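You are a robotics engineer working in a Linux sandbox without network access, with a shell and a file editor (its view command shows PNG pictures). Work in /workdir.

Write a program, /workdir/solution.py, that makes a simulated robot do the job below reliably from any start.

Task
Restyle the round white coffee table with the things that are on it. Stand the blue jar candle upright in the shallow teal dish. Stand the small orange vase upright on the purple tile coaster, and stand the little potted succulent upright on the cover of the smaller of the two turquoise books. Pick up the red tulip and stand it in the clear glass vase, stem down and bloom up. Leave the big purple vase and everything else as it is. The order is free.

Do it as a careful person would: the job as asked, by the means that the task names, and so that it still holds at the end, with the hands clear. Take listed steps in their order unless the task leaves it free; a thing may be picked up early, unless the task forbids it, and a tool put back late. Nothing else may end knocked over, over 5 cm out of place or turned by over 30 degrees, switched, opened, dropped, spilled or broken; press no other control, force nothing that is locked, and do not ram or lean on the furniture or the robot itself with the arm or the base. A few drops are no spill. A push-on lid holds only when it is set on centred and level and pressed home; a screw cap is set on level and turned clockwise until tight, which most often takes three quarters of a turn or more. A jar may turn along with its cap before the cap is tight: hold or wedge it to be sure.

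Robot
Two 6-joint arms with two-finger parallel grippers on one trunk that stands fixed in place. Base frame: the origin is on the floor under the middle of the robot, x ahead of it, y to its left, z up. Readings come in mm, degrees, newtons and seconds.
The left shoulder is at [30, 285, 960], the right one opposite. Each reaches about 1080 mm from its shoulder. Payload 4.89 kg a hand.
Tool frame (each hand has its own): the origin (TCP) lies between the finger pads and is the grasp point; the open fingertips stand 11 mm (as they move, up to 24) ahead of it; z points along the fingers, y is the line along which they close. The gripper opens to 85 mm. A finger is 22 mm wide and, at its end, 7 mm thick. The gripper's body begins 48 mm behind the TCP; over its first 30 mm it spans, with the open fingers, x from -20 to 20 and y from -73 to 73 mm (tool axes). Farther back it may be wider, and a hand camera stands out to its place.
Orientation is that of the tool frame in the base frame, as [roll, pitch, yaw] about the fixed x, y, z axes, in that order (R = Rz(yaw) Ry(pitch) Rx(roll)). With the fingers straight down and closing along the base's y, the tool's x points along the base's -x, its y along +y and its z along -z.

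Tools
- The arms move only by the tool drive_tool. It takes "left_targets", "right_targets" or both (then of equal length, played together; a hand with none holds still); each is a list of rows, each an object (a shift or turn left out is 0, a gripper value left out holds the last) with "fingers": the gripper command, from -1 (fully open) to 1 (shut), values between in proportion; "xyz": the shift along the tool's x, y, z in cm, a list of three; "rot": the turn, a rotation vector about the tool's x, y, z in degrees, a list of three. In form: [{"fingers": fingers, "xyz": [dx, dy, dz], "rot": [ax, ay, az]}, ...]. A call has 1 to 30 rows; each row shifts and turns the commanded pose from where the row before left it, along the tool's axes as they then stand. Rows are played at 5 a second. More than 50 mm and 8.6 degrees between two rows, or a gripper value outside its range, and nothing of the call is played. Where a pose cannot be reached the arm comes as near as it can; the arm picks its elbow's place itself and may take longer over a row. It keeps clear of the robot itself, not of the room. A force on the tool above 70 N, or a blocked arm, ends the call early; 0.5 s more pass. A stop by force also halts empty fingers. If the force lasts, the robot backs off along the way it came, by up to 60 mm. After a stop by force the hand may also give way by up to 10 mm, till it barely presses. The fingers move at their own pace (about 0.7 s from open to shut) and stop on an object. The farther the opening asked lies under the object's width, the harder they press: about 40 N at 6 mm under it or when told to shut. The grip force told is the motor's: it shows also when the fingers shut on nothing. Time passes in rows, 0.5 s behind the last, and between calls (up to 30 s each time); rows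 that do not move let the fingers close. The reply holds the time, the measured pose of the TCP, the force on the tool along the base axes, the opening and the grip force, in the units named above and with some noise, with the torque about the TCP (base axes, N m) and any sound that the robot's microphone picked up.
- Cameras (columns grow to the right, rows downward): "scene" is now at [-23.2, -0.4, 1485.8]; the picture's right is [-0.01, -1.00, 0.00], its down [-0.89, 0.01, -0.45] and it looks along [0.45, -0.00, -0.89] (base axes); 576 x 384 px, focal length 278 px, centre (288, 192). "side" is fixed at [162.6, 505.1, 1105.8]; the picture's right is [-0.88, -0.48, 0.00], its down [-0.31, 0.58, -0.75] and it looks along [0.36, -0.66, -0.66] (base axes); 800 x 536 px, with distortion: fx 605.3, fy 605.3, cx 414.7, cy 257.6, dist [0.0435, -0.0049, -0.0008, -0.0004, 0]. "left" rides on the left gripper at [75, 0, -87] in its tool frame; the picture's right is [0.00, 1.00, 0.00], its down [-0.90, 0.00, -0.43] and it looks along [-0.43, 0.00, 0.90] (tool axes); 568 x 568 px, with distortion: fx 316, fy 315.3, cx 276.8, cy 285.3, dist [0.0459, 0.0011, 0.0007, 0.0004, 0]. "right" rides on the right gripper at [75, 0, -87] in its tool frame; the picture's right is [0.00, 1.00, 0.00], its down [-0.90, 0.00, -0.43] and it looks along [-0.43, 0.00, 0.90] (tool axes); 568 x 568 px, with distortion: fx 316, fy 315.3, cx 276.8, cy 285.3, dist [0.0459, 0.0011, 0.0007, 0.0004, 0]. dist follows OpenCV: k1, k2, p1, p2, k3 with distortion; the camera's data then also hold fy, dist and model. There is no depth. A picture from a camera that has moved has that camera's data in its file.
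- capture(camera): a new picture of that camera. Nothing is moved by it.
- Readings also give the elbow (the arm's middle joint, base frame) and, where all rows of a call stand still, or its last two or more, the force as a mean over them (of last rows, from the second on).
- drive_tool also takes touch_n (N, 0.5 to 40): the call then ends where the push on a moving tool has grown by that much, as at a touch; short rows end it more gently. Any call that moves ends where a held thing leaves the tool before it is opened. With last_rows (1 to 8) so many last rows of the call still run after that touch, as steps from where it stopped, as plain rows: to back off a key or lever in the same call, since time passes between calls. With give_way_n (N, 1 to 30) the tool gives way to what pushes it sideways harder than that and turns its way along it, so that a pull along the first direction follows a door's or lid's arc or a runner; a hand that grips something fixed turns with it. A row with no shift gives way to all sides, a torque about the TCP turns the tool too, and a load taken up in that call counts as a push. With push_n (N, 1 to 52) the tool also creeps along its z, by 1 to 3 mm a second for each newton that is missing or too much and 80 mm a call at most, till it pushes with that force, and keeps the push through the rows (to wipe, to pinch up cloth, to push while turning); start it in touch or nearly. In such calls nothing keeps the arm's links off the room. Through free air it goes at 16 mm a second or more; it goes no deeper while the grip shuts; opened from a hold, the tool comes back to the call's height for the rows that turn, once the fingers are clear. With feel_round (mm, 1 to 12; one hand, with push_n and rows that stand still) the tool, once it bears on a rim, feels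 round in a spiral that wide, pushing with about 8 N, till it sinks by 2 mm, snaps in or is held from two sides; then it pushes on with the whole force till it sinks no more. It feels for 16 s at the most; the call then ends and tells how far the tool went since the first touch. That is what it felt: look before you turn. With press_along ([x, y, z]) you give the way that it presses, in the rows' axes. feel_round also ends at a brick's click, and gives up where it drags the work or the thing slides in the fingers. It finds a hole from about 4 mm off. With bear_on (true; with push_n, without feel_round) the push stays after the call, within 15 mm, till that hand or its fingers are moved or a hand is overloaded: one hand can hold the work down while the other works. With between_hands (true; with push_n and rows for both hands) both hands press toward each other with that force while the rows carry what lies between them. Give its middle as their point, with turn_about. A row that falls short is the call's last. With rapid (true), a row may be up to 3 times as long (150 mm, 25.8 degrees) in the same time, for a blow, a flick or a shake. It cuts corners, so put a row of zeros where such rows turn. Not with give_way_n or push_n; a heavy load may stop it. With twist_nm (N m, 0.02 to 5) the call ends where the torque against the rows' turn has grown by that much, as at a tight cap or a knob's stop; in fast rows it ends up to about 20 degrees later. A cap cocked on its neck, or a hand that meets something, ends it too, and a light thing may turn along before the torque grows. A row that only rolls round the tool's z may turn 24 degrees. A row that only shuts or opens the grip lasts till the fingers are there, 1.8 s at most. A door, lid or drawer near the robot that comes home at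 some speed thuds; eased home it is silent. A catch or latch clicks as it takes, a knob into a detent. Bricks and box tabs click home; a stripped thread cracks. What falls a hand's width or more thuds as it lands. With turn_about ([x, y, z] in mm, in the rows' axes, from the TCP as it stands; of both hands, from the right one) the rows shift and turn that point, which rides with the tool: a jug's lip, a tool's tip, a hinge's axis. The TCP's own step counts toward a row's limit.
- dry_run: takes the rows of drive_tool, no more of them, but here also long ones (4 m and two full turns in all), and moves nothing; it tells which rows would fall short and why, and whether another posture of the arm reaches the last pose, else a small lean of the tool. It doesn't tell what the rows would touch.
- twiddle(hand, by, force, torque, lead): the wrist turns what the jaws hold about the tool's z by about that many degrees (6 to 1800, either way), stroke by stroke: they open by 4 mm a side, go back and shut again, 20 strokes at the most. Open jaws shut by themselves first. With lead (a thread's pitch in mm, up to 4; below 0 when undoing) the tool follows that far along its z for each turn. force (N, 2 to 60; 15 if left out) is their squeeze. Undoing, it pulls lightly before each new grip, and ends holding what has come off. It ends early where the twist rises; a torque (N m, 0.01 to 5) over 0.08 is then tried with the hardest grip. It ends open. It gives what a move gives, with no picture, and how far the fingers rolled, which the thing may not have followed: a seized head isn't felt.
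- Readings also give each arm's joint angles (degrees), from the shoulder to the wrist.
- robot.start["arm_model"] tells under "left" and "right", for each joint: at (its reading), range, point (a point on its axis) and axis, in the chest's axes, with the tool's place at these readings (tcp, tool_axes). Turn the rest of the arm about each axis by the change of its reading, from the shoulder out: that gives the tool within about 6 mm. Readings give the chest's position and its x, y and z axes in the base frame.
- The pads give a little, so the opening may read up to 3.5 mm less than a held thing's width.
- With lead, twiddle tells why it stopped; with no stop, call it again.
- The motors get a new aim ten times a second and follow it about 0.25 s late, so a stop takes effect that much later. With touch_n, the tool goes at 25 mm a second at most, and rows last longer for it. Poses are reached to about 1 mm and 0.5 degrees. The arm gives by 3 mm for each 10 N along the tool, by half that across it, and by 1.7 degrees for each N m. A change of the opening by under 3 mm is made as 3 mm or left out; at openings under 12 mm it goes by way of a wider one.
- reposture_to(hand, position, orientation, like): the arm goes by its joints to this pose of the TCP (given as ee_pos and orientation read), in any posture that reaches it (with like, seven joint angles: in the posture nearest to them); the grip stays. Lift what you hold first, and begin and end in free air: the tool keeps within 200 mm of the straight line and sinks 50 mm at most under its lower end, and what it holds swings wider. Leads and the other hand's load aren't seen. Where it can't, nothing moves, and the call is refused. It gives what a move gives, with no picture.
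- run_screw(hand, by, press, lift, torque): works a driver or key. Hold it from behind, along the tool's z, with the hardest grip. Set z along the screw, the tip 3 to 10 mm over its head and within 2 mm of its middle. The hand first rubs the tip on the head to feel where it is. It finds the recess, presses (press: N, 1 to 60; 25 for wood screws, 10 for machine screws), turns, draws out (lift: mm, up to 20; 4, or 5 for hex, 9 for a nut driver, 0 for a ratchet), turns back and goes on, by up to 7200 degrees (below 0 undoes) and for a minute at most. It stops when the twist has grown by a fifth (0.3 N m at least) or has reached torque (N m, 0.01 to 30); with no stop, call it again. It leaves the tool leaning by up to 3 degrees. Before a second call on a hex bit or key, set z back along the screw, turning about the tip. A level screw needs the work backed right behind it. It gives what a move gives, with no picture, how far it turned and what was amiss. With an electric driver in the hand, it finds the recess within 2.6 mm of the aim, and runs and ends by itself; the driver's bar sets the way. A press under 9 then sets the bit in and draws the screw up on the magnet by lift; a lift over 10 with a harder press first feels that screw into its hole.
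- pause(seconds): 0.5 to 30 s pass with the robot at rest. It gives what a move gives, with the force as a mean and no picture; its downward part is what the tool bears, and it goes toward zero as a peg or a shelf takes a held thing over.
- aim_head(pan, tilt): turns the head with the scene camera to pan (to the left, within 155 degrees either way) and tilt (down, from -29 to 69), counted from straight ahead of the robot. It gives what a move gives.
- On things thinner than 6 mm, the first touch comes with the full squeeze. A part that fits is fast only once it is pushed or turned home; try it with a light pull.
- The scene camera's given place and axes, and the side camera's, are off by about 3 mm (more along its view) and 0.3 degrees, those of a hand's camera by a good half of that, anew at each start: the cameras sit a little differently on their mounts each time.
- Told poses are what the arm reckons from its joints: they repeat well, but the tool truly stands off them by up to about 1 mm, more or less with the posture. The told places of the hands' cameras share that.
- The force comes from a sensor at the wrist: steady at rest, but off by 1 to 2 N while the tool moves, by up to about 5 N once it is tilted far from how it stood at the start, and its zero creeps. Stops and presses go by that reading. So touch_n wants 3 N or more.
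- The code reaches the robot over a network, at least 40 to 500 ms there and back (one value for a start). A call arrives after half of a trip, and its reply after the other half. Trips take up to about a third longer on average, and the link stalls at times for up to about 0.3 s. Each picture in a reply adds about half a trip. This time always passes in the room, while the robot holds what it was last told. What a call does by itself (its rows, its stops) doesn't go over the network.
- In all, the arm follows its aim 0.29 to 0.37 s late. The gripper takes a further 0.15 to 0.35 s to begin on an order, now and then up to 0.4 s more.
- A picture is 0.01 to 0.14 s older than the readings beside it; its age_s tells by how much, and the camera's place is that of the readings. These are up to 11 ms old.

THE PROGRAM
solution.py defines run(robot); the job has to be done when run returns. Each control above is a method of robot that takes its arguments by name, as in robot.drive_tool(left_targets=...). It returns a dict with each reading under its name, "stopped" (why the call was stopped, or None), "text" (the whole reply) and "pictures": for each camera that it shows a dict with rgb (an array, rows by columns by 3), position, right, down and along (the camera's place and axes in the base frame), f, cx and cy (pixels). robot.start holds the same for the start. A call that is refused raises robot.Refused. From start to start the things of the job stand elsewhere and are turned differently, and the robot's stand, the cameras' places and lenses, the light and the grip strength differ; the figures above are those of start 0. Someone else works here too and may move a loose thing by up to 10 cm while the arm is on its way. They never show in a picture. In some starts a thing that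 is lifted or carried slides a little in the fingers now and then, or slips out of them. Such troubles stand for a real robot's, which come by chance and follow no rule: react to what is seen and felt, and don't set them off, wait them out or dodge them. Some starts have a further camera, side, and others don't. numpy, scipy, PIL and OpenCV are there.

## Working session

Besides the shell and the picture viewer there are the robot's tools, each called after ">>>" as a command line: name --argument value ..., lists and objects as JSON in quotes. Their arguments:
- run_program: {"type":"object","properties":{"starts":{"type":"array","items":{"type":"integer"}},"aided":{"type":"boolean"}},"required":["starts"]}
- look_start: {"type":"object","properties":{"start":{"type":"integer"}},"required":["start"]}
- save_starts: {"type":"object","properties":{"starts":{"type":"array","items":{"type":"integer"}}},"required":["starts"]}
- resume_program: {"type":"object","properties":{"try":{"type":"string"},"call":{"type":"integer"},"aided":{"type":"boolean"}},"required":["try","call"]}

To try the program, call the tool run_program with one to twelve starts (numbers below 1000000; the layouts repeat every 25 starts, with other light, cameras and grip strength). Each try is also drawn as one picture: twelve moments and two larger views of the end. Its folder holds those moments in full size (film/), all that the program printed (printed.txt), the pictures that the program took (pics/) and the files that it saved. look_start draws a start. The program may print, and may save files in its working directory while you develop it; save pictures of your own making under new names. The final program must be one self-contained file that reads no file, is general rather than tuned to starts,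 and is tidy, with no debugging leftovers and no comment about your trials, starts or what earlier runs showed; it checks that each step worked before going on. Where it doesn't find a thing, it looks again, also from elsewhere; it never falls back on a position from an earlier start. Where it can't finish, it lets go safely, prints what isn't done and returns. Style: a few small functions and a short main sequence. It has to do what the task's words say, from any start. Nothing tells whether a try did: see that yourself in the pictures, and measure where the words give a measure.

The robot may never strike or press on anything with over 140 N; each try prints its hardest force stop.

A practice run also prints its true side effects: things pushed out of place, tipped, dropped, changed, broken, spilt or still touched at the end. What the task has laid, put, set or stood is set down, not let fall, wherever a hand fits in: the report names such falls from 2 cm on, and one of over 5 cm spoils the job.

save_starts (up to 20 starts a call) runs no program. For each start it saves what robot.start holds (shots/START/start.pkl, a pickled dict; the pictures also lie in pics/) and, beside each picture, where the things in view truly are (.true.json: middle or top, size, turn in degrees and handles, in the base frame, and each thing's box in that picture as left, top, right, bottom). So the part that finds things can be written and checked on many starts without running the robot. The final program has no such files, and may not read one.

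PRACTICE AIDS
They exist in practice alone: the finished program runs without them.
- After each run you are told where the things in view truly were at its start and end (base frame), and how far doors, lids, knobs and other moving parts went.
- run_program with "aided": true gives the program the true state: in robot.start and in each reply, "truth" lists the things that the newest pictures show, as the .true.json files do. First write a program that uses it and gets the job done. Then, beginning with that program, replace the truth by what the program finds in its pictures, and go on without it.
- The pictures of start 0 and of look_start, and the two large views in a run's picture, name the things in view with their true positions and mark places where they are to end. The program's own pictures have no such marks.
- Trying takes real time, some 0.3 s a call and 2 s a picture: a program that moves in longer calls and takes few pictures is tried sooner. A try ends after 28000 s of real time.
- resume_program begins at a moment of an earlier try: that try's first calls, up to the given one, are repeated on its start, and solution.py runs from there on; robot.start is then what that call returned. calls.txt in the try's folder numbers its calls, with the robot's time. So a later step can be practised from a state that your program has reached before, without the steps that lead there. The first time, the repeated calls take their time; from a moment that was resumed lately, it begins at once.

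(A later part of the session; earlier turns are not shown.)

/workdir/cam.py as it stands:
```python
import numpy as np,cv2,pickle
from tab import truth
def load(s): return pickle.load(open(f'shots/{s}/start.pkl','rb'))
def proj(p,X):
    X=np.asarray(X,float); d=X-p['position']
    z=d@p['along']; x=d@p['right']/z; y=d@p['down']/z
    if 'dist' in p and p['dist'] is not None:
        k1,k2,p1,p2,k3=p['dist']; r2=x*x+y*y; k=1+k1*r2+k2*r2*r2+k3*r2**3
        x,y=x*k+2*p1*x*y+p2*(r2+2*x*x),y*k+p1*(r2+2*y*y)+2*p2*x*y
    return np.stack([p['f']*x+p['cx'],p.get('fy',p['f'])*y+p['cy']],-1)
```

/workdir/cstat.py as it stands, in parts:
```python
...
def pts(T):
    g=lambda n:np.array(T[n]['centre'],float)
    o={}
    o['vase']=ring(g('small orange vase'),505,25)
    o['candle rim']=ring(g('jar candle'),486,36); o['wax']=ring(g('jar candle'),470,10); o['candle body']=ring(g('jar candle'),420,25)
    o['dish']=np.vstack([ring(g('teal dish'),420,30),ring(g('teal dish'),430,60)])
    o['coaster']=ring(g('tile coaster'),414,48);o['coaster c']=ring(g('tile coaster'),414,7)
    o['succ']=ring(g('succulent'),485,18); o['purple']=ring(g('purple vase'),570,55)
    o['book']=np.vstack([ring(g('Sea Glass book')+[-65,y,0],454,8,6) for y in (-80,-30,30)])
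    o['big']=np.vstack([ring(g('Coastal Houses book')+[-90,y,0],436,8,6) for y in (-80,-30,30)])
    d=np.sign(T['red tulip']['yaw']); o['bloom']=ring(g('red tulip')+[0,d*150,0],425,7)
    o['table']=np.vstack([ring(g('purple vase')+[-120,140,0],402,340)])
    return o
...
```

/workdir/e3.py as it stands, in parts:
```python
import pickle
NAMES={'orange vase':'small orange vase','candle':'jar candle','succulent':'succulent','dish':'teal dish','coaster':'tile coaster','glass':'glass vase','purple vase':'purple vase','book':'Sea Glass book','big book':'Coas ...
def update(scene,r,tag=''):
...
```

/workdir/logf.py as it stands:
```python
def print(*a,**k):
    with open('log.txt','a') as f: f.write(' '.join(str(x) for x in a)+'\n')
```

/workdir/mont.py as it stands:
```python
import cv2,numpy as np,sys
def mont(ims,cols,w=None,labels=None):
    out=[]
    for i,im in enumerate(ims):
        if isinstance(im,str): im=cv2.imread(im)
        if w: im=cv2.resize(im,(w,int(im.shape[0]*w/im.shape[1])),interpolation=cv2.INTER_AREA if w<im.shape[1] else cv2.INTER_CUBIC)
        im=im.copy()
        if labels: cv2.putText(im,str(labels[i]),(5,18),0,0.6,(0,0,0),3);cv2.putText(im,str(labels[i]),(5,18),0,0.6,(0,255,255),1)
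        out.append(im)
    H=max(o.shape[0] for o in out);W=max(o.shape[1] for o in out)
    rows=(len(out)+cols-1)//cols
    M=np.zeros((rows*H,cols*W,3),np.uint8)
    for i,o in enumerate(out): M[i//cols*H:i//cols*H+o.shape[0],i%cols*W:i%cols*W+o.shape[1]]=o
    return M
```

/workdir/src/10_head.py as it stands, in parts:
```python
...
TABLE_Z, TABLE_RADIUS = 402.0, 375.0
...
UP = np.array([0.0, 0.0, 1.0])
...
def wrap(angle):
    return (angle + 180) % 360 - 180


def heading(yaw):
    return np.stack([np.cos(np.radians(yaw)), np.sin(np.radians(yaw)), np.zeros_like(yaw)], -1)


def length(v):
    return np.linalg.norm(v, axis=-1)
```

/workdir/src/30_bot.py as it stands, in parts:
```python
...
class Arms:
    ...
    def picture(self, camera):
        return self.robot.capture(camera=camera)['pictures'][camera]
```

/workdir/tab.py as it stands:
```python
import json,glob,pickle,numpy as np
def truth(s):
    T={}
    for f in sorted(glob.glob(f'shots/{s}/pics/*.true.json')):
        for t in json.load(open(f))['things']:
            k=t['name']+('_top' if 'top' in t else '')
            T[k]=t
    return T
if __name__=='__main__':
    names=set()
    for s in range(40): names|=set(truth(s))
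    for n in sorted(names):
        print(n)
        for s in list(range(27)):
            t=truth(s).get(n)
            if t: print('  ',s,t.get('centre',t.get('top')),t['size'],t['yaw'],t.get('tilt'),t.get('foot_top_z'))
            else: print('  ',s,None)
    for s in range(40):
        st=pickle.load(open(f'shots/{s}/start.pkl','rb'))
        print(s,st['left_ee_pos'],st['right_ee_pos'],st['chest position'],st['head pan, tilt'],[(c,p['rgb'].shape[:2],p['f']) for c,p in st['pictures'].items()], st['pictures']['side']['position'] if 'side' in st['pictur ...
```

View /workdir/v/a.png

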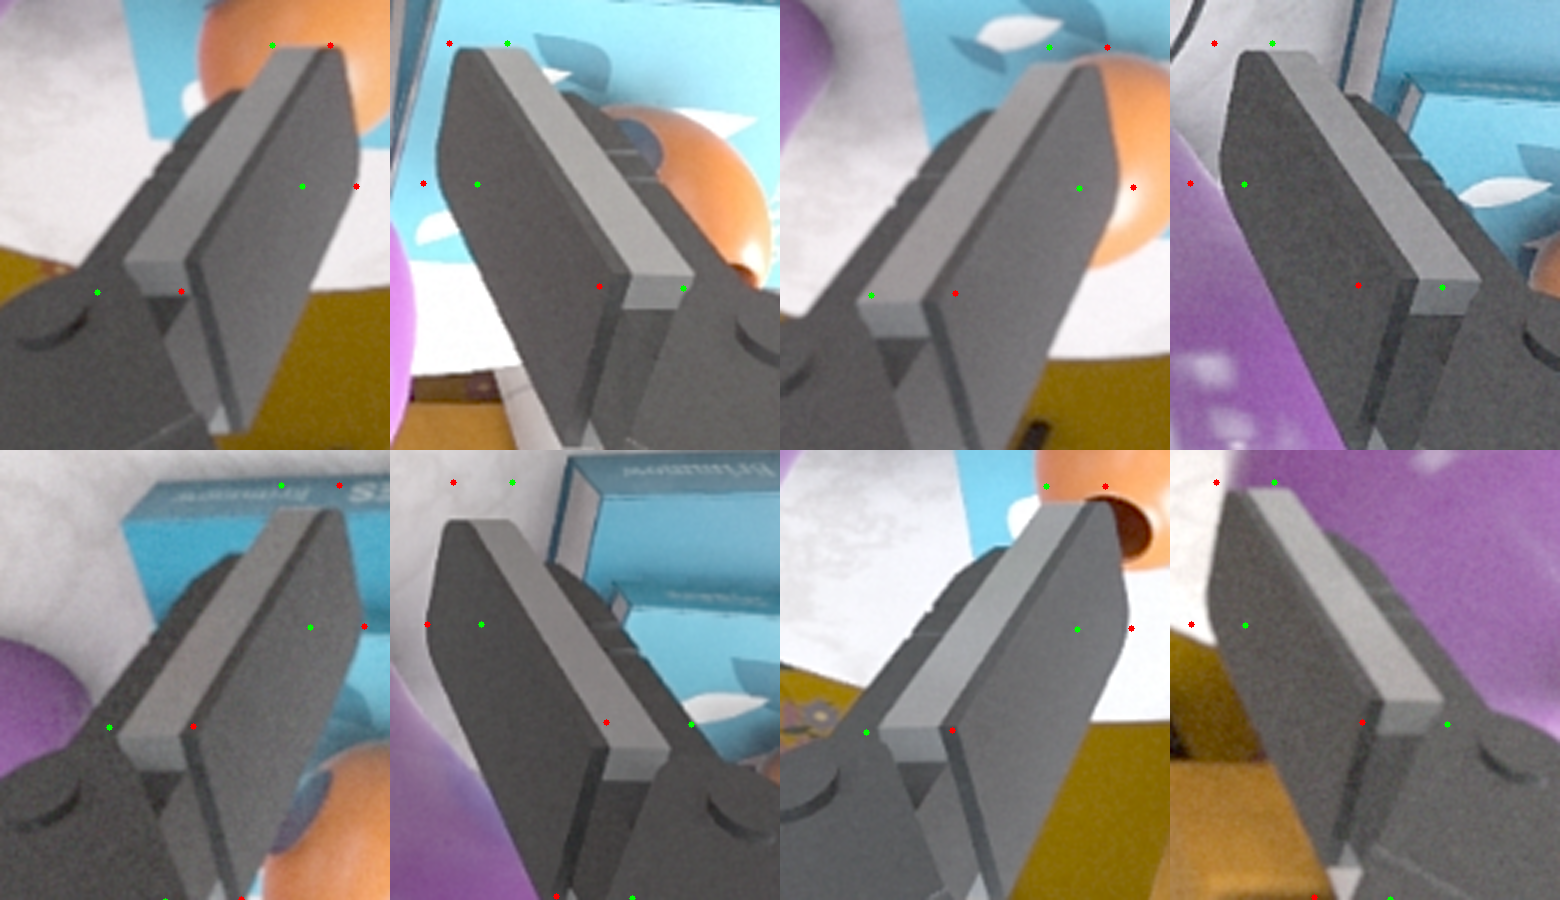

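```bash
cd /workdir
cat > src/40_vision.py <<'E'
# ---------------------------------------------------------------- seeing

def lathe(profile, middle):
    """Points on a turned shape, from (height, radius) pairs."""
    around = heading(np.arange(0, 360, 12.0))
    return np.vstack([radius * around + (height - middle) * UP for height, radius in profile])


def cuboid(x, y, z):
    return np.array(np.meshgrid(x, y, z), float).reshape(3, -1).T


def strand(corners, count):
    """Points along a line through (x, z) corners."""
    x, z = np.array(corners, float).T
    along = np.linspace(z[0], z[-1], count)
    return np.stack([np.interp(along, z, x), np.zeros(count), along], -1)


# Colours as ranges of hue, saturation and value.
COLOURS = {
    'orange': ((12, 33), (0.42, 2), (0.25, 2)), 'red': ((-14, 13), (0.38, 2), (0.2, 2)),
    'violet': ((222, 268), (0.13, 2), (0.1, 2)), 'purple': ((268, 312), (0.3, 2), (0.1, 2)),
    'teal': ((174, 192), (0.33, 2), (0.25, 2)), 'cover': ((190, 208), (0.42, 2), (0.25, 2)),
    'blue': ((186, 214), (0.14, 0.56), (0.3, 2)), 'green': ((68, 118), (0.27, 2), (0.15, 2)),
    'sage': ((112, 182), (0.1, 0.6), (-1, 0.62)), 'white': ((-200, 200), (-1, 0.19), (0.36, 2)),
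    'dark': ((-200, 200), (-1, 2), (-1, 0.36)),
}
EGG = [(0, 22), (8, 30.5), (18, 37), (30, 41.3), (40, 42.5), (52, 41.3), (64, 38), (76, 32.5),
       (86, 25), (96, 15)]
STEM = [(2, -180), (-6, -130), (-11, -80), (-13, -30), (-12, 20), (-6, 70), (1, 120)]
# Each thing is a list of parts around its middle: (kind, colour, weight, points). An 'area' is a
# convex patch of that colour, an 'edge' only has to stand out, and 'dots' lie on the colour.
MODELS = {
    'table': [('area', 'white', 1, lathe([(0, TABLE_RADIUS)], 0))],
    'purple vase': [('area', 'purple', 1, lathe([(0, 41), (150, 79), (185, 85), (212, 76),
                                                 (238, 35)], 138))],
    'big book': [('area', 'cover', 1, cuboid([-147.5, 147.5], [-112.5, 112.5], [17]))],
    'book': [('area', 'cover', 1, cuboid([-125, 125], [-90, 90], [9])),
             ('edge', None, 1, cuboid([-125, 125], [-90, 90], [9]))],
    'dish': [('area', 'teal', 1, lathe([(18, 68), (30, 71)], 15.5))],
    'coaster': [('area', 'violet', 2, lathe([(0, 53.5), (12, 53.5)], 6)),
                ('area', 'red', 1, lathe([(12, 16)], 6))],
    'glass': [('dots', 'wire', 1, lathe([(219, 53.5)], 110))],
    'orange vase': [('area', 'orange', 1, lathe(EGG, 48))],
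    'candle': [('area', 'blue', 2, lathe([(0, 36), (4, 38), (85, 38)], 42.5)),
               ('edge', None, 1, lathe([(85, 34)], 42.5))],
    'succulent': [('area', 'sage', 1, lathe([(66, 30), (71, 38), (92, 23), (104, 8)], 52.5)),
                  ('edge', None, 1, lathe([(0, 32), (12, 37), (38, 42), (62, 41.5)], 52.5)),
                  ('area', 'dark', 1, lathe([(62, 38), (70, 38), (92, 23), (104, 8)], 52.5))],
    'tulip': [('area', 'red', 1, lathe([(120, 4), (128, 14), (146, 19.5), (162, 18), (178, 10)], 0)),
              ('dots', 'green', 2, strand(STEM, 40)),
              ('dots', 'green', 0.4, np.vstack([strand([(-20, 0), (-27, 50), (-28, 100)], 8),
                                                strand([(0, 25), (16, 50), (28, 75)], 8)]))],
    'pads': [('edge', None, 1, cuboid([-11, 11], [s * 42.7, s * 50.2], [-26.5, 11])) for s in (-1, 1)],
}


def band(values, low, high, soft):
    return np.clip(np.minimum(values - low, high - values) / soft + 0.5, 0, 1)


class View:
    """One picture, freed of distortion, with the camera's place and what the robot hides."""

    def __init__(self, picture, eye, axes):
        self.eye, self.axes, self.layers = eye, axes, {}
        self.focal = np.array([picture['f'], picture.get('fy', picture['f'])])
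        self.centre = np.array([picture['cx'], picture['cy']]) - 0.5
        matrix = np.vstack([np.column_stack([np.diag(self.focal), self.centre]), UP])
        lens = np.array(picture.get('dist', np.zeros(5)), float)
        self.rgb = cv2.undistort(picture['rgb'], matrix, lens).astype(np.float32) / 255
        self.open = np.pad(np.ones(np.array(self.rgb.shape[:2]) - 8, np.float32), 4)

    def project(self, points):
        local = (points - self.eye) @ self.axes.T
        return local[..., :2] / np.maximum(local[..., 2:], 5) * self.focal + self.centre

    def hide(self, points):
        """Leave the convex shape with these corners out of account."""
        points = points[(points - self.eye) @ self.axes[2] > 10]
        if len(points):
            cv2.fillConvexPoly(self.open, cv2.convexHull(self.project(points).astype(np.int32)), 0)

    def layer(self, colour, blur):
        """How much each pixel is of that colour (the picture itself for None), blurred."""
        if (colour, blur) not in self.layers:
            if blur:
                image = cv2.GaussianBlur(self.layer(colour, 0), (0, 0), blur)
            elif colour is None:
                image = self.rgb
            elif colour == 'wire':
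                grey = cv2.GaussianBlur(self.rgb.max(-1), (0, 0), 0.6)
                filled = cv2.morphologyEx(grey, cv2.MORPH_CLOSE, np.ones((9, 9)))
                image = np.clip(2.5 * (filled - grey) / (filled + 0.15), 0, 1)
            else:
                hsv = cv2.cvtColor(cv2.GaussianBlur(self.rgb, (0, 0), 0.6), cv2.COLOR_RGB2HSV)
                (low, high), saturation, value = COLOURS[colour]
                image = (band(abs(wrap(hsv[..., 0] - (low + high) / 2)), -9, (high - low) / 2, 4)
                         * band(hsv[..., 1], *saturation, 0.1) * band(hsv[..., 2], *value, 0.12))
            self.layers[colour, blur] = image
        return self.layers[colour, blur]


def sample(image, pixels):
    return cv2.remap(image, pixels.astype(np.float32), None, cv2.INTER_LINEAR)


def outline(pixels, count=48):
    """Evenly spaced points, with outward normals, on the convex hull of each set of pixels."""
    ways = heading(np.arange(0, 360, 7.5))[:, :2].astype(np.float32)
    rows = np.arange(len(pixels))[:, None]
    corners = pixels[rows, (ways @ pixels.astype(np.float32).transpose(0, 2, 1)).argmax(-1)]
    sides = np.roll(corners, -1, 1) - corners
    sizes = length(sides) + 1e-6
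    ends = np.cumsum(sizes, 1)
    marks = ends[:, -1:] * (np.arange(count) + 0.5) / count
    k = (ends[:, None, :] < marks[:, :, None]).sum(-1)
    along = sides[rows, k] / sizes[rows, k, None]
    points = corners[rows, k] + along * (marks - ends[rows, k] + sizes[rows, k])[..., None]
    return points, along[..., ::-1] * [1, -1]


def part_evidence(view, kind, colour, pixels, blur):
    """How well the picture bears out a part at each of its test points, and those points."""
    if kind == 'dots':
        return sample(view.layer(colour, blur), pixels) * max(1, blur / 2), pixels
    points, normals = outline(pixels)
    inner, outer = points - 1.2 * blur * normals, points + 1.2 * blur * normals
    step = length(sample(view.layer(None, blur), inner) - sample(view.layer(None, blur), outer))
    edge = step / (step + 0.1)
    if kind == 'edge':
        return edge, points
    layer, core = view.layer(colour, blur), 0.65 * points + 0.35 * points.mean(1, keepdims=True)
    inside = sample(layer, inner)
    return 0.6 * (inside - sample(layer, outer)) + 0.25 * sample(layer, core) + 0.4 * edge * inside, points


def turn_of(pose):
    return Rotation.from_euler('xyz', pose[..., 3:], degrees=True).as_matrix()


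def placed(points, pose):
    """A thing's own points in the base frame; its pose is [x, y, z, roll, pitch, yaw]."""
    return pose[..., None, :3] + points @ np.swapaxes(turn_of(pose), -1, -2)


def match(views, name, poses, grain):
    """How well the thing fits the pictures at each pose, from 0 to about 1; near views count most."""
    total, seen, most = 0, 0, 0
    for view in views:
        scale = view.focal[0] / length(poses[:, :3].mean(0) - view.eye)
        blur = float(0.8 * 2 ** np.round(np.log2(max(grain * scale / 0.8, 1))))
        most = max(most, scale * sum(part[2] for part in MODELS[name]))
        for kind, colour, weight, points in MODELS[name]:
            evidence, at = part_evidence(view, kind, colour, view.project(placed(points, poses)), blur)
            visible = sample(view.open, at)
            total = total + scale * weight * (evidence * visible).mean(1)
            seen = seen + scale * weight * visible.mean(1)
    return total / (seen + 0.1 * most)


def refine(views, name, pose, spread, grains=(6, 6, 3, 3, 3, 1.5, 1.5, 0.7, 0.7, 0.7)):
    """The best pose near this one, by the cross-entropy method, and how well it fits."""
    rng, spread = np.random.default_rng(0), np.array(spread, float)
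    count = 30 * np.count_nonzero(spread)
    best, covariance = np.array(pose, float), np.diag(spread ** 2)
    for grain in grains:
        poses = rng.multivariate_normal(best, covariance, count)
        poses[:, spread == 0], poses[0] = best[spread == 0], best
        scores = match(views, name, poses, grain)
        elite = poses[np.argsort(-scores)[:count // 7]]
        best = (elite[0] + elite.mean(0)) / 2
        covariance = 0.35 * covariance + 0.9 * np.cov(elite.T)
    return best, match(views, name, best[None], grains[-1])[0]


def search(views, name, guesses, spread, peaks=3):
    """Refine the few best of many guessed poses."""
    scores = np.concatenate([match(views, name, part, 6)
                             for part in np.array_split(guesses, len(guesses) // 1500 + 1)])
    results = []
    for _ in range(peaks):
        top = guesses[scores.argmax()]
        results.append(refine(views, name, top, spread))
        scores[length(guesses[:, :3] - top[:3]) + length(wrap(guesses[:, 3:] - top[3:])) < 25] = -1
    return max(results, key=lambda result: result[1])


def grid(centre, radius, step, z, turns=((0, 0, 0),)):
    """Poses on a level disc, with each of the given turns."""
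    steps = np.arange(-(radius // step), radius // step + 1) * step
    spots = cuboid(steps, steps, [0])
    spots = spots[length(spots) <= radius] + [centre[0], centre[1], z]
    return np.vstack([np.hstack([spots, np.tile(turn, (len(spots), 1))]) for turn in turns])


E
cat > vt.py <<'E'
exec(''.join(open(f'src/{n}.py').read() for n in ('10_head','20_plan','40_vision')))
import pickle,glob,time,sys
from cam import load,truth
from mont import mont
np.set_printoptions(suppress=True,precision=1,linewidth=200)
NAMES={'orange vase':'small orange vase','candle':'jar candle','succulent':'succulent','dish':'teal dish','coaster':'tile coaster','glass':'glass vase','purple vase':'purple vase','book':'Sea Glass book','big book':'Coastal Houses book','tulip':'red tulip'}
MOUNT=np.array([[0,1,0],[-.9028,0,-.43],[-.43,0,.9028]])
def mkview(p,hand=False,cal=True):
    axes=np.array([p['right'],p['down'],p['along']]); v=View(p,p['position'].copy(),axes)
    if hand:
        R=axes.T@MOUNT; tcp=p['position']-R@[75,0,-87]
        if cal:
            pose=np.r_[tcp,Rotation.from_matrix(R).as_euler('xyz',degrees=True)]
            b,sc=refine([v],'pads',pose,[2,2,2,0,0,0],(2,2,2,1,1,1,.4,.4,.4,.4)); v.cal=(R.T@(b[:3]-tcp),sc); v.eye=v.eye-(b[:3]-tcp)
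        for s in (-1,1):
            v.hide(tcp+cuboid([-13,13],[s*41,s*57],[-30,13])@R.T); v.hide(tcp+cuboid([-20,22],[s*36,s*78],[-75,-22])@R.T)
        v.hide(tcp+cuboid([-30,22],[-45,45],[-75,-48])@R.T)
    return v
def draw(v,name,pose,im=None,col=(0,255,0)):
    if im is None: im=((v.rgb*(.5+.5*v.open[...,None]))[...,::-1]*255).astype(np.uint8).copy()
    for kind,c,w,pts in MODELS[name]:
        px=v.project(placed(pts,pose[None])); px=px[0] if kind=='dots' else outline(px)[0][0]
        for q in px:
            if abs(q).max()<2000: cv2.circle(im,tuple((q*16).astype(int)),14,col,-1,cv2.LINE_AA,4)
    return im
if __name__=='__main__':
    O=[];L=[]
    for d in sorted(glob.glob('runs/00[56]_start*')):
        cal={}
        for f in sorted(glob.glob(d+'/*_[94][05].pkl')):
            p,T,r=pickle.load(open(f,'rb')); b=f.split('/')[-1][3:-4].split('_'); name=' '.join(b[1:-1])
            t=next(x for x in T if x['name']==NAMES[name] and 'centre' in x); c=np.array(t['centre']); c[2]=np.mean(t['foot_top_z'])
            t0=time.time(); v=mkview(p,True)
            best,sc=search([v],name,grid(c+[13,-21,0],120,10,c[2]),[5,5,0,0,0,0]); e=best[:3]-c
            ahead=np.cross(p['right'],UP)
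            print(d[-2:],b[0][0],name[:6],b[-1],'cal',v.cal[0],round(v.cal[1],2),'lat %.1f dep %.1f sc %.2f  %.1fs'%(e@p['right'],e@ahead,sc,time.time()-t0))
            if abs(e).max()>2.5: O.append(draw(v,name,best));L.append(d[-2:]+name)
    if O: cv2.imwrite('v/a.png',mont(O[:8],4,480,L))
E
python3 vt.py
```

```text
t1 l orange 90 cal [-0.4 -0.6 -0.7] 0.49 lat 3.9 dep -0.2 sc 0.60  0.2s
t1 l orange 90 cal [-0.2 -0.3  0.2] 0.44 lat 1.8 dep 3.3 sc 0.57  0.2s
t1 l orange 45 cal [ 1.3 -0.6 -0.4] 0.4 lat 2.1 dep 4.9 sc 0.59  0.2s
t1 r candle 90 cal [0.2 1.5 0.9] 0.51 lat 0.5 dep -0.7 sc 0.40  0.1s
t1 r candle 45 cal [0.2 1.5 0.5] 0.52 lat -0.6 dep -1.4 sc 0.48  0.2s
t1 r succul 90 cal [0.2 1.5 1.2] 0.4 lat 0.9 dep 1.6 sc 0.39  0.2s
t1 r succul 45 cal [0.2 1.5 1.3] 0.39 lat -3.6 dep 18.1 sc 0.41  0.2s
10 l orange 90 cal [-1.9 -0.   1.5] 0.44 lat -2.7 dep -1.3 sc 0.75  0.2s
10 l orange 90 cal [-2.2  0.3  2.7] 0.42 lat -1.5 dep 0.2 sc 0.60  0.1s
10 l orange 45 cal [-2.1  0.2  2.8] 0.43 lat -0.9 dep 0.8 sc 0.59  0.1s
10 l candle 90 cal [-1.9 -0.   2.2] 0.41 lat 2.6 dep 0.2 sc 0.52  0.1s
10 l candle 45 cal [1.7 0.4 0.9] 0.31 lat 1.4 dep 4.2 sc 0.63  0.1s
10 l candle 90 cal [-2.1  0.   3. ] 0.46 lat 0.8 dep -0.8 sc 0.49  0.2s
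10 l candle 45 cal [-2.2  0.   3. ] 0.5 lat 1.1 dep -0.8 sc 0.62  0.2s
10 r succul 90 cal [-2.8  0.3  3.8] 0.41 lat -0.6 dep 1.9 sc 0.33  0.2s
10 r succul 45 cal [-2.9  0.4  3.7] 0.42 lat 1.9 dep 22.8 sc 0.41  0.2s
10 r succul 90 cal [-2.   0.6  4.1] 0.33 lat -1.5 dep 4.9 sc 0.35  0.2s
10 r succul 45 cal [-2.9  0.3  4.2] 0.41 lat -1.3 dep 24.5 sc 0.43  0.2s
10 r succul 90 cal [1.6 0.4 4.2] 0.26 lat -1.6 dep 12.7 sc 0.33  0.2s
10 r succul 45 cal [-3.   0.4  4.3] 0.35 lat -1.3 dep 23.2 sc 0.42  0.2s
t2 l orange 90 cal [-1.2  1.3  0.9] 0.41 lat 0.9 dep 2.7 sc 0.65  0.1s
t2 l orange 45 cal [-1.3  1.3  1.9] 0.41 lat 1.9 dep 3.1 sc 0.62  0.2s
t2 l candle 90 cal [-1.3  1.3  1.7] 0.44 lat 1.1 dep 1.5 sc 0.47  0.1s
t2 l candle 45 cal [-1.4  1.3  1.9] 0.46 lat 1.0 dep 1.8 sc 0.59  0.2s
t2 r succul 90 cal [-4.1  0.9  3.6] 0.4 lat 0.4 dep 7.9 sc 0.35  0.3s
t2 r succul 45 cal [-3.9  1.   2.4] 0.44 lat -1.0 dep 15.8 sc 0.38  0.2s
t3 l orange 90 cal [-0.8 -0.4  2.1] 0.43 lat -0.3 dep 1.9 sc 0.61  0.2s
t3 l orange 45 cal [-0.9 -0.3  2.5] 0.44 lat -1.0 dep 1.6 sc 0.60  0.2s
t3 l candle 90 cal [-0.7 -0.4  1.3] 0.45 lat 0.2 dep -0.5 sc 0.51  0.2s
t3 l candle 45 cal [-0.8 -0.5  1.2] 0.48 lat 0.2 dep -0.9 sc 0.64  0.2s
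t3 r succul 90 cal [1.4 0.7 7. ] 0.29 lat 0.2 dep 20.6 sc 0.35  0.2s
t3 r succul 45 cal [2.2 0.7 6.6] 0.28 lat 0.4 dep 36.1 sc 0.41  0.2s
t4 l orange 90 cal [-0.9  1.2  1.7] 0.46 lat 0.6 dep 1.2 sc 0.67  0.2s
t4 l orange 45 cal [-0.9  1.1  1.8] 0.47 lat 0.6 dep 1.3 sc 0.69  0.2s
t4 l candle 90 cal [-0.8  1.1  1.6] 0.44 lat 0.8 dep -0.3 sc 0.40  0.2s
t4 l candle 45 cal [-0.8  1.1  1.8] 0.44 lat 0.7 dep 0.6 sc 0.50  0.2s
t4 r succul 90 cal [-1.3 -0.6  3.9] 0.36 lat -4.2 dep 11.9 sc 0.30  0.3s
t4 r succul 45 cal [-1.2 -0.5  3.8] 0.39 lat -0.1 dep 20.2 sc 0.40  0.3s
t5 l orange 90 cal [-3.3 -0.1  3.4] 0.4 lat 1.2 dep 2.5 sc 0.63  0.2s
t5 l orange 45 cal [-3.2 -0.   3.4] 0.4 lat 1.3 dep 2.6 sc 0.66  0.2s
t5 l candle 90 cal [-3.3  0.   3.6] 0.45 lat 0.6 dep 0.6 sc 0.46  0.2s
t5 l candle 90 cal [-3.2 -0.   3.3] 0.46 lat 0.8 dep 1.2 sc 0.40  0.2s
t5 l candle 45 cal [-3.2  0.   2.8] 0.48 lat 0.1 dep 0.5 sc 0.58  0.2s
t5 r succul 90 cal [ 2.7 -0.5  3.6] 0.28 lat 0.1 dep 11.1 sc 0.34  0.3s
t5 r succul 45 cal [1.7 0.2 0.6] 0.25 lat -5.6 dep 26.7 sc 0.42  0.3s
t7 l orange 90 cal [-2.1  0.1  1.8] 0.42 lat -0.8 dep 1.1 sc 0.70  0.2s
t7 l orange 45 cal [-2.1  0.1  1.8] 0.43 lat -0.4 dep 1.2 sc 0.72  0.1s
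t7 l candle 90 cal [-2.2  0.1  1.8] 0.42 lat -1.0 dep -0.2 sc 0.49  0.1s
t7 l candle 45 cal [-2.1  0.2  1.8] 0.44 lat -1.1 dep 0.6 sc 0.60  0.2s
t7 r succul 90 cal [-0.7 -0.1  1.3] 0.43 lat 2.6 dep 8.8 sc 0.35  0.2s
t7 r succul 90 cal [-0.5 -0.3  2.1] 0.42 lat 0.5 dep 7.2 sc 0.36  0.2s
t7 r succul 45 cal [-0.4 -0.3  0.5] 0.43 lat 0.3 dep 7.8 sc 0.39  0.2s
t8 l orange 90 cal [-0.1  1.3  1.1] 0.44 lat 1.6 dep 1.8 sc 0.60  0.2s
t8 l orange 45 cal [-0.3  1.1  0.8] 0.49 lat 2.2 dep 1.8 sc 0.63  0.2s
t8 r candle 90 cal [-0.6 -0.9 -0. ] 0.48 lat -1.0 dep -2.4 sc 0.44  0.2s
t8 r candle 45 cal [ 0.6 -1.1  0.3] 0.34 lat -1.1 dep -0.1 sc 0.47  0.2s
t8 r succul 90 cal [-0.9 -1.   1.4] 0.42 lat -1.4 dep -0.8 sc 0.37  0.2s
t8 r succul 45 cal [-0.9 -1.   1.4] 0.41 lat -3.0 dep 19.2 sc 0.41  0.2s
t9 l orange 90 cal [ 0.2 -1.3  3.3] 0.45 lat 0.4 dep 4.0 sc 0.60  0.1s
t9 l orange 45 cal [ 0.2 -1.3  2.7] 0.47 lat -0.2 dep 2.9 sc 0.70  0.2s
t9 l candle 90 cal [ 0.1 -1.1  3.2] 0.41 lat -0.6 dep 1.9 sc 0.49  0.2s
t9 l candle 45 cal [ 0.2 -1.3  3.5] 0.42 lat -0.9 dep 2.1 sc 0.59  0.2s
t9 r succul 90 cal [-0.7  1.3  0.7] 0.46 lat 2.7 dep 7.3 sc 0.32  0.2s
t9 r succul 45 cal [-0.7  1.3  0.7] 0.45 lat 4.6 dep 17.6 sc 0.40  0.2s
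t9 r succul 90 cal [-1.1  1.5  2.2] 0.41 lat 0.1 dep 1.4 sc 0.30  0.2s
t9 r succul 45 cal [-1.2  1.2  1.2] 0.43 lat 0.3 dep 15.4 sc 0.39  0.2s
```

```bash
cd /workdir && ls && cat src/10_head.py src/20_plan.py
```

```text
cam.py
carve.py
crops.py
cstat.py
e1.py
e2.py
e3.py
fing.py
lib0.py
logf.py
mont.py
pics
pp.sh
prof.py
runs
shots
solution.py
src
start0
t1.py
tab.py
v
vt.py
"""Restyle the coffee table: vase on coaster, candle in dish, succulent on book, tulip in glass.

Lengths are in mm and angles in degrees. A tool pose is [x, y, z, yaw, pitch]: the jaws always
close level, yaw is the heading (the hand camera trails behind it) and pitch swings the fingers
from straight down toward that heading.
"""
import cv2
import numpy as np
from scipy import ndimage
from scipy.optimize import least_squares
from scipy.spatial.transform import Rotation

TABLE_Z, TABLE_RADIUS = 402.0, 375.0
SIDE = {'left': 1, 'right': -1}
UP = np.array([0.0, 0.0, 1.0])


class Trouble(Exception):
    """A step did not work out."""


def wrap(angle):
    return (angle + 180) % 360 - 180


def heading(yaw):
    return np.stack([np.cos(np.radians(yaw)), np.sin(np.radians(yaw)), np.zeros_like(yaw)], -1)


def length(v):
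    return np.linalg.norm(v, axis=-1)


# ---------------------------------------------------------------- keeping clear of things

# Upright things as stacks of discs: (from height, to height, radius).
STACKS = {
    'orange vase': [(0, 66, 43), (66, 96, 32)],
    'candle': [(0, 85, 38)],
    'succulent': [(0, 80, 43), (80, 105, 28)],
    'dish': [(0, 31, 72)],
    'coaster': [(0, 12, 54)],
    'glass': [(0, 150, 47), (150, 220, 55)],
    'purple vase': [(0, 100, 62), (100, 232, 85), (232, 300, 30)],
}
# Balls that cover the gripper and its camera, in the tool frame: (x, y, z, radius).
FINGER_BALLS = [(0, s * y, z, r) for s in (-1, 1) for y, z, r in ((46, 2, 12), (53, -20, 15))]
HAND_BALLS = [(0, -54, -52, 24), (0, 54, -52, 24), (0, -35, -82, 30), (0, 35, -82, 30),
              (0, 0, -115, 46), (0, 0, -160, 46), (0, 0, -205, 46), (0, 0, -262, 52),
              (78, 0, -95, 32), (50, 0, -120, 28)]


def tool_axes(pose):
    """The tool's x, y and z axes as the rows of a matrix."""
    ahead, pitch = heading(pose[..., 3]), np.radians(pose[..., 4:5])
    x = -np.cos(pitch) * ahead - np.sin(pitch) * UP
    z = np.sin(pitch) * ahead - np.cos(pitch) * UP
    return np.stack([x, np.cross(z, x), z], -2)


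def shifted(pose, back=0.0, up=0.0):
    """The pose drawn back along the fingers and raised."""
    pose = np.array(pose, float)
    pose[..., :3] += up * UP - back * tool_axes(pose)[..., 2, :]
    return pose


def arm_balls(hand, pose):
    """Centres of balls along wrist and forearm, and the margin to the joints' limits."""
    x, y, z = np.moveaxis(tool_axes(pose), -2, 0)
    base, offset = np.array([60.0, 420.0 * SIDE[hand], 960.0]), -134.0 * SIDE[hand]
    wrist = pose[..., :3] - 242 * z - base
    radius = np.maximum(length(wrist[..., :2]), 140)
    pan = np.degrees(np.arctan2(wrist[..., 1], wrist[..., 0]) - np.arcsin(offset / radius))
    out, across = heading(pan), heading(pan + 90)
    link = np.cross(z, across)
    bend = length(link)
    link /= bend[..., None] + 1e-9
    knuckle = wrist - 100 * link
    cuff = knuckle - offset * across
    span = length(cuff)
    rise = (np.arctan2(cuff[..., 2], (cuff * out).sum(-1))
            + np.arccos(np.clip((425 ** 2 + span ** 2 - 392 ** 2) / (850 * span), -1, 1)))
    elbow = 425 * (np.cos(rise)[..., None] * out + np.sin(rise)[..., None] * UP)
    roll = np.degrees(np.arctan2((y * link).sum(-1), -(x * link).sum(-1)))
    margin = np.min([810 - span, radius - 190, 3 * (172 - abs(roll)), 200 * (bend - 0.3)], 0)
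    points = [wrist, knuckle, knuckle - 20 * link, (knuckle + cuff) / 2]
    points += [cuff + t * (elbow - cuff) for t in (0, 0.2, 0.4, 0.6)]
    return np.stack(points, -2) + base, margin


def block(centre, z0, z1, radius=0.0, half=(0.0, 0.0), yaw=0.0):
    """An upright box with rounded corners; a disc when it has only a radius."""
    return [centre[0], centre[1], yaw, half[0], half[1], radius, z0, z1]


def distance(points, blocks):
    """How far each point is from the nearest block; below zero inside one."""
    px, py, pz = np.moveaxis(points.astype(np.float32), -1, 0)
    nearest = np.full(px.shape, 1e4, np.float32)
    for cx, cy, yaw, hx, hy, radius, z0, z1 in np.array(blocks, np.float32):
        c, s, dx, dy = np.cos(np.radians(yaw)), np.sin(np.radians(yaw)), px - cx, py - cy
        u, v = abs(c * dx + s * dy) - hx, abs(c * dy - s * dx) - hy
        flat = np.sqrt(np.maximum(u, 0) ** 2 + np.maximum(v, 0) ** 2) - radius
        flat += np.minimum(np.maximum(u, v), 0)
        tall = np.maximum(z0 - pz, pz - z1)
        outside = np.sqrt(np.maximum(flat, 0) ** 2 + np.maximum(tall, 0) ** 2)
        nearest = np.minimum(nearest, outside + np.minimum(np.maximum(flat, tall), 0))
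    return nearest


def clearance(hand, pose, blocks, extra=FINGER_BALLS):
    """The least gap between the blocks and the arm, with `extra` balls riding on the tool."""
    balls = np.array(HAND_BALLS + list(extra), float)
    arm, margin = arm_balls(hand, pose)
    points = np.concatenate([pose[..., None, :3] + balls[:, :3] @ tool_axes(pose), arm], -2)
    radii = np.concatenate([balls[:, 3], np.full(arm.shape[-2], 56)])
    return np.minimum((distance(points, blocks) - radii).min(-1), margin)


def unwound(hand, pose):
    """The same pose with its yaw on the turn that the wrist's last joint can reach."""
    pose = np.array(pose, float)
    facing = np.degrees(np.arctan2(pose[..., 1] - 420 * SIDE[hand], pose[..., 0] - 60))
    facing = facing + 12 * SIDE[hand]
    pose[..., 3] = facing + wrap(pose[..., 3] - facing)
    return pose


def find_path(hand, start, end, blocks, extra=FINGER_BALLS, keep_level=False):
    """A short smooth path with room to spare, by the cross-entropy method.

    With keep_level the pitch goes straight from start to end and the path stays low.
    """
    t = np.linspace(0, 1, 41)[:, None]
    line, waves = start + (end - start) * t, np.sin(np.pi * t * np.arange(1, 6))
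    at_ends = clearance(hand, line[[0, -1]], blocks, extra)
    wanted = np.minimum(35, np.minimum(at_ends[0] + 250 * t, at_ends[1] + 250 * (1 - t)))[:, 0]
    if (clearance(hand, line, blocks, extra) >= wanted - 2).all():
        return line
    rng = np.random.default_rng(0)
    for width in (1.0, 1.6, 0.5, 2.2):
        spread = width * np.array([90, 90, 90, 35, 0 if keep_level else 15]) / np.arange(1, 6)[:, None]
        elite = np.zeros((2, 5, 5))
        elite[1, 0, 2] = 200
        for _ in range(30):
            fresh = elite.mean(0) + spread * rng.normal(size=(110, 5, 5))
            weights = np.concatenate([elite, fresh])
            paths = line + waves @ weights
            gaps = clearance(hand, paths, blocks, extra)
            cost = (length(np.diff(paths, axis=1) * [1, 1, 1, 1.5, 2]).sum(1)
                    + 0.3 * (np.maximum(wanted - gaps, 0) ** 2).sum(1)
                    + 1.5 * keep_level * paths[..., 2].mean(1))
            order = np.argsort(cost)[:14]
            elite = weights[order]
            spread = 0.6 * spread + 0.4 * elite.std(0)
        if (gaps[order[0]] >= np.minimum(wanted - 4, 10)).all():
            return paths[order[0]]
    raise Trouble('no free way for the %s hand' % hand)
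```

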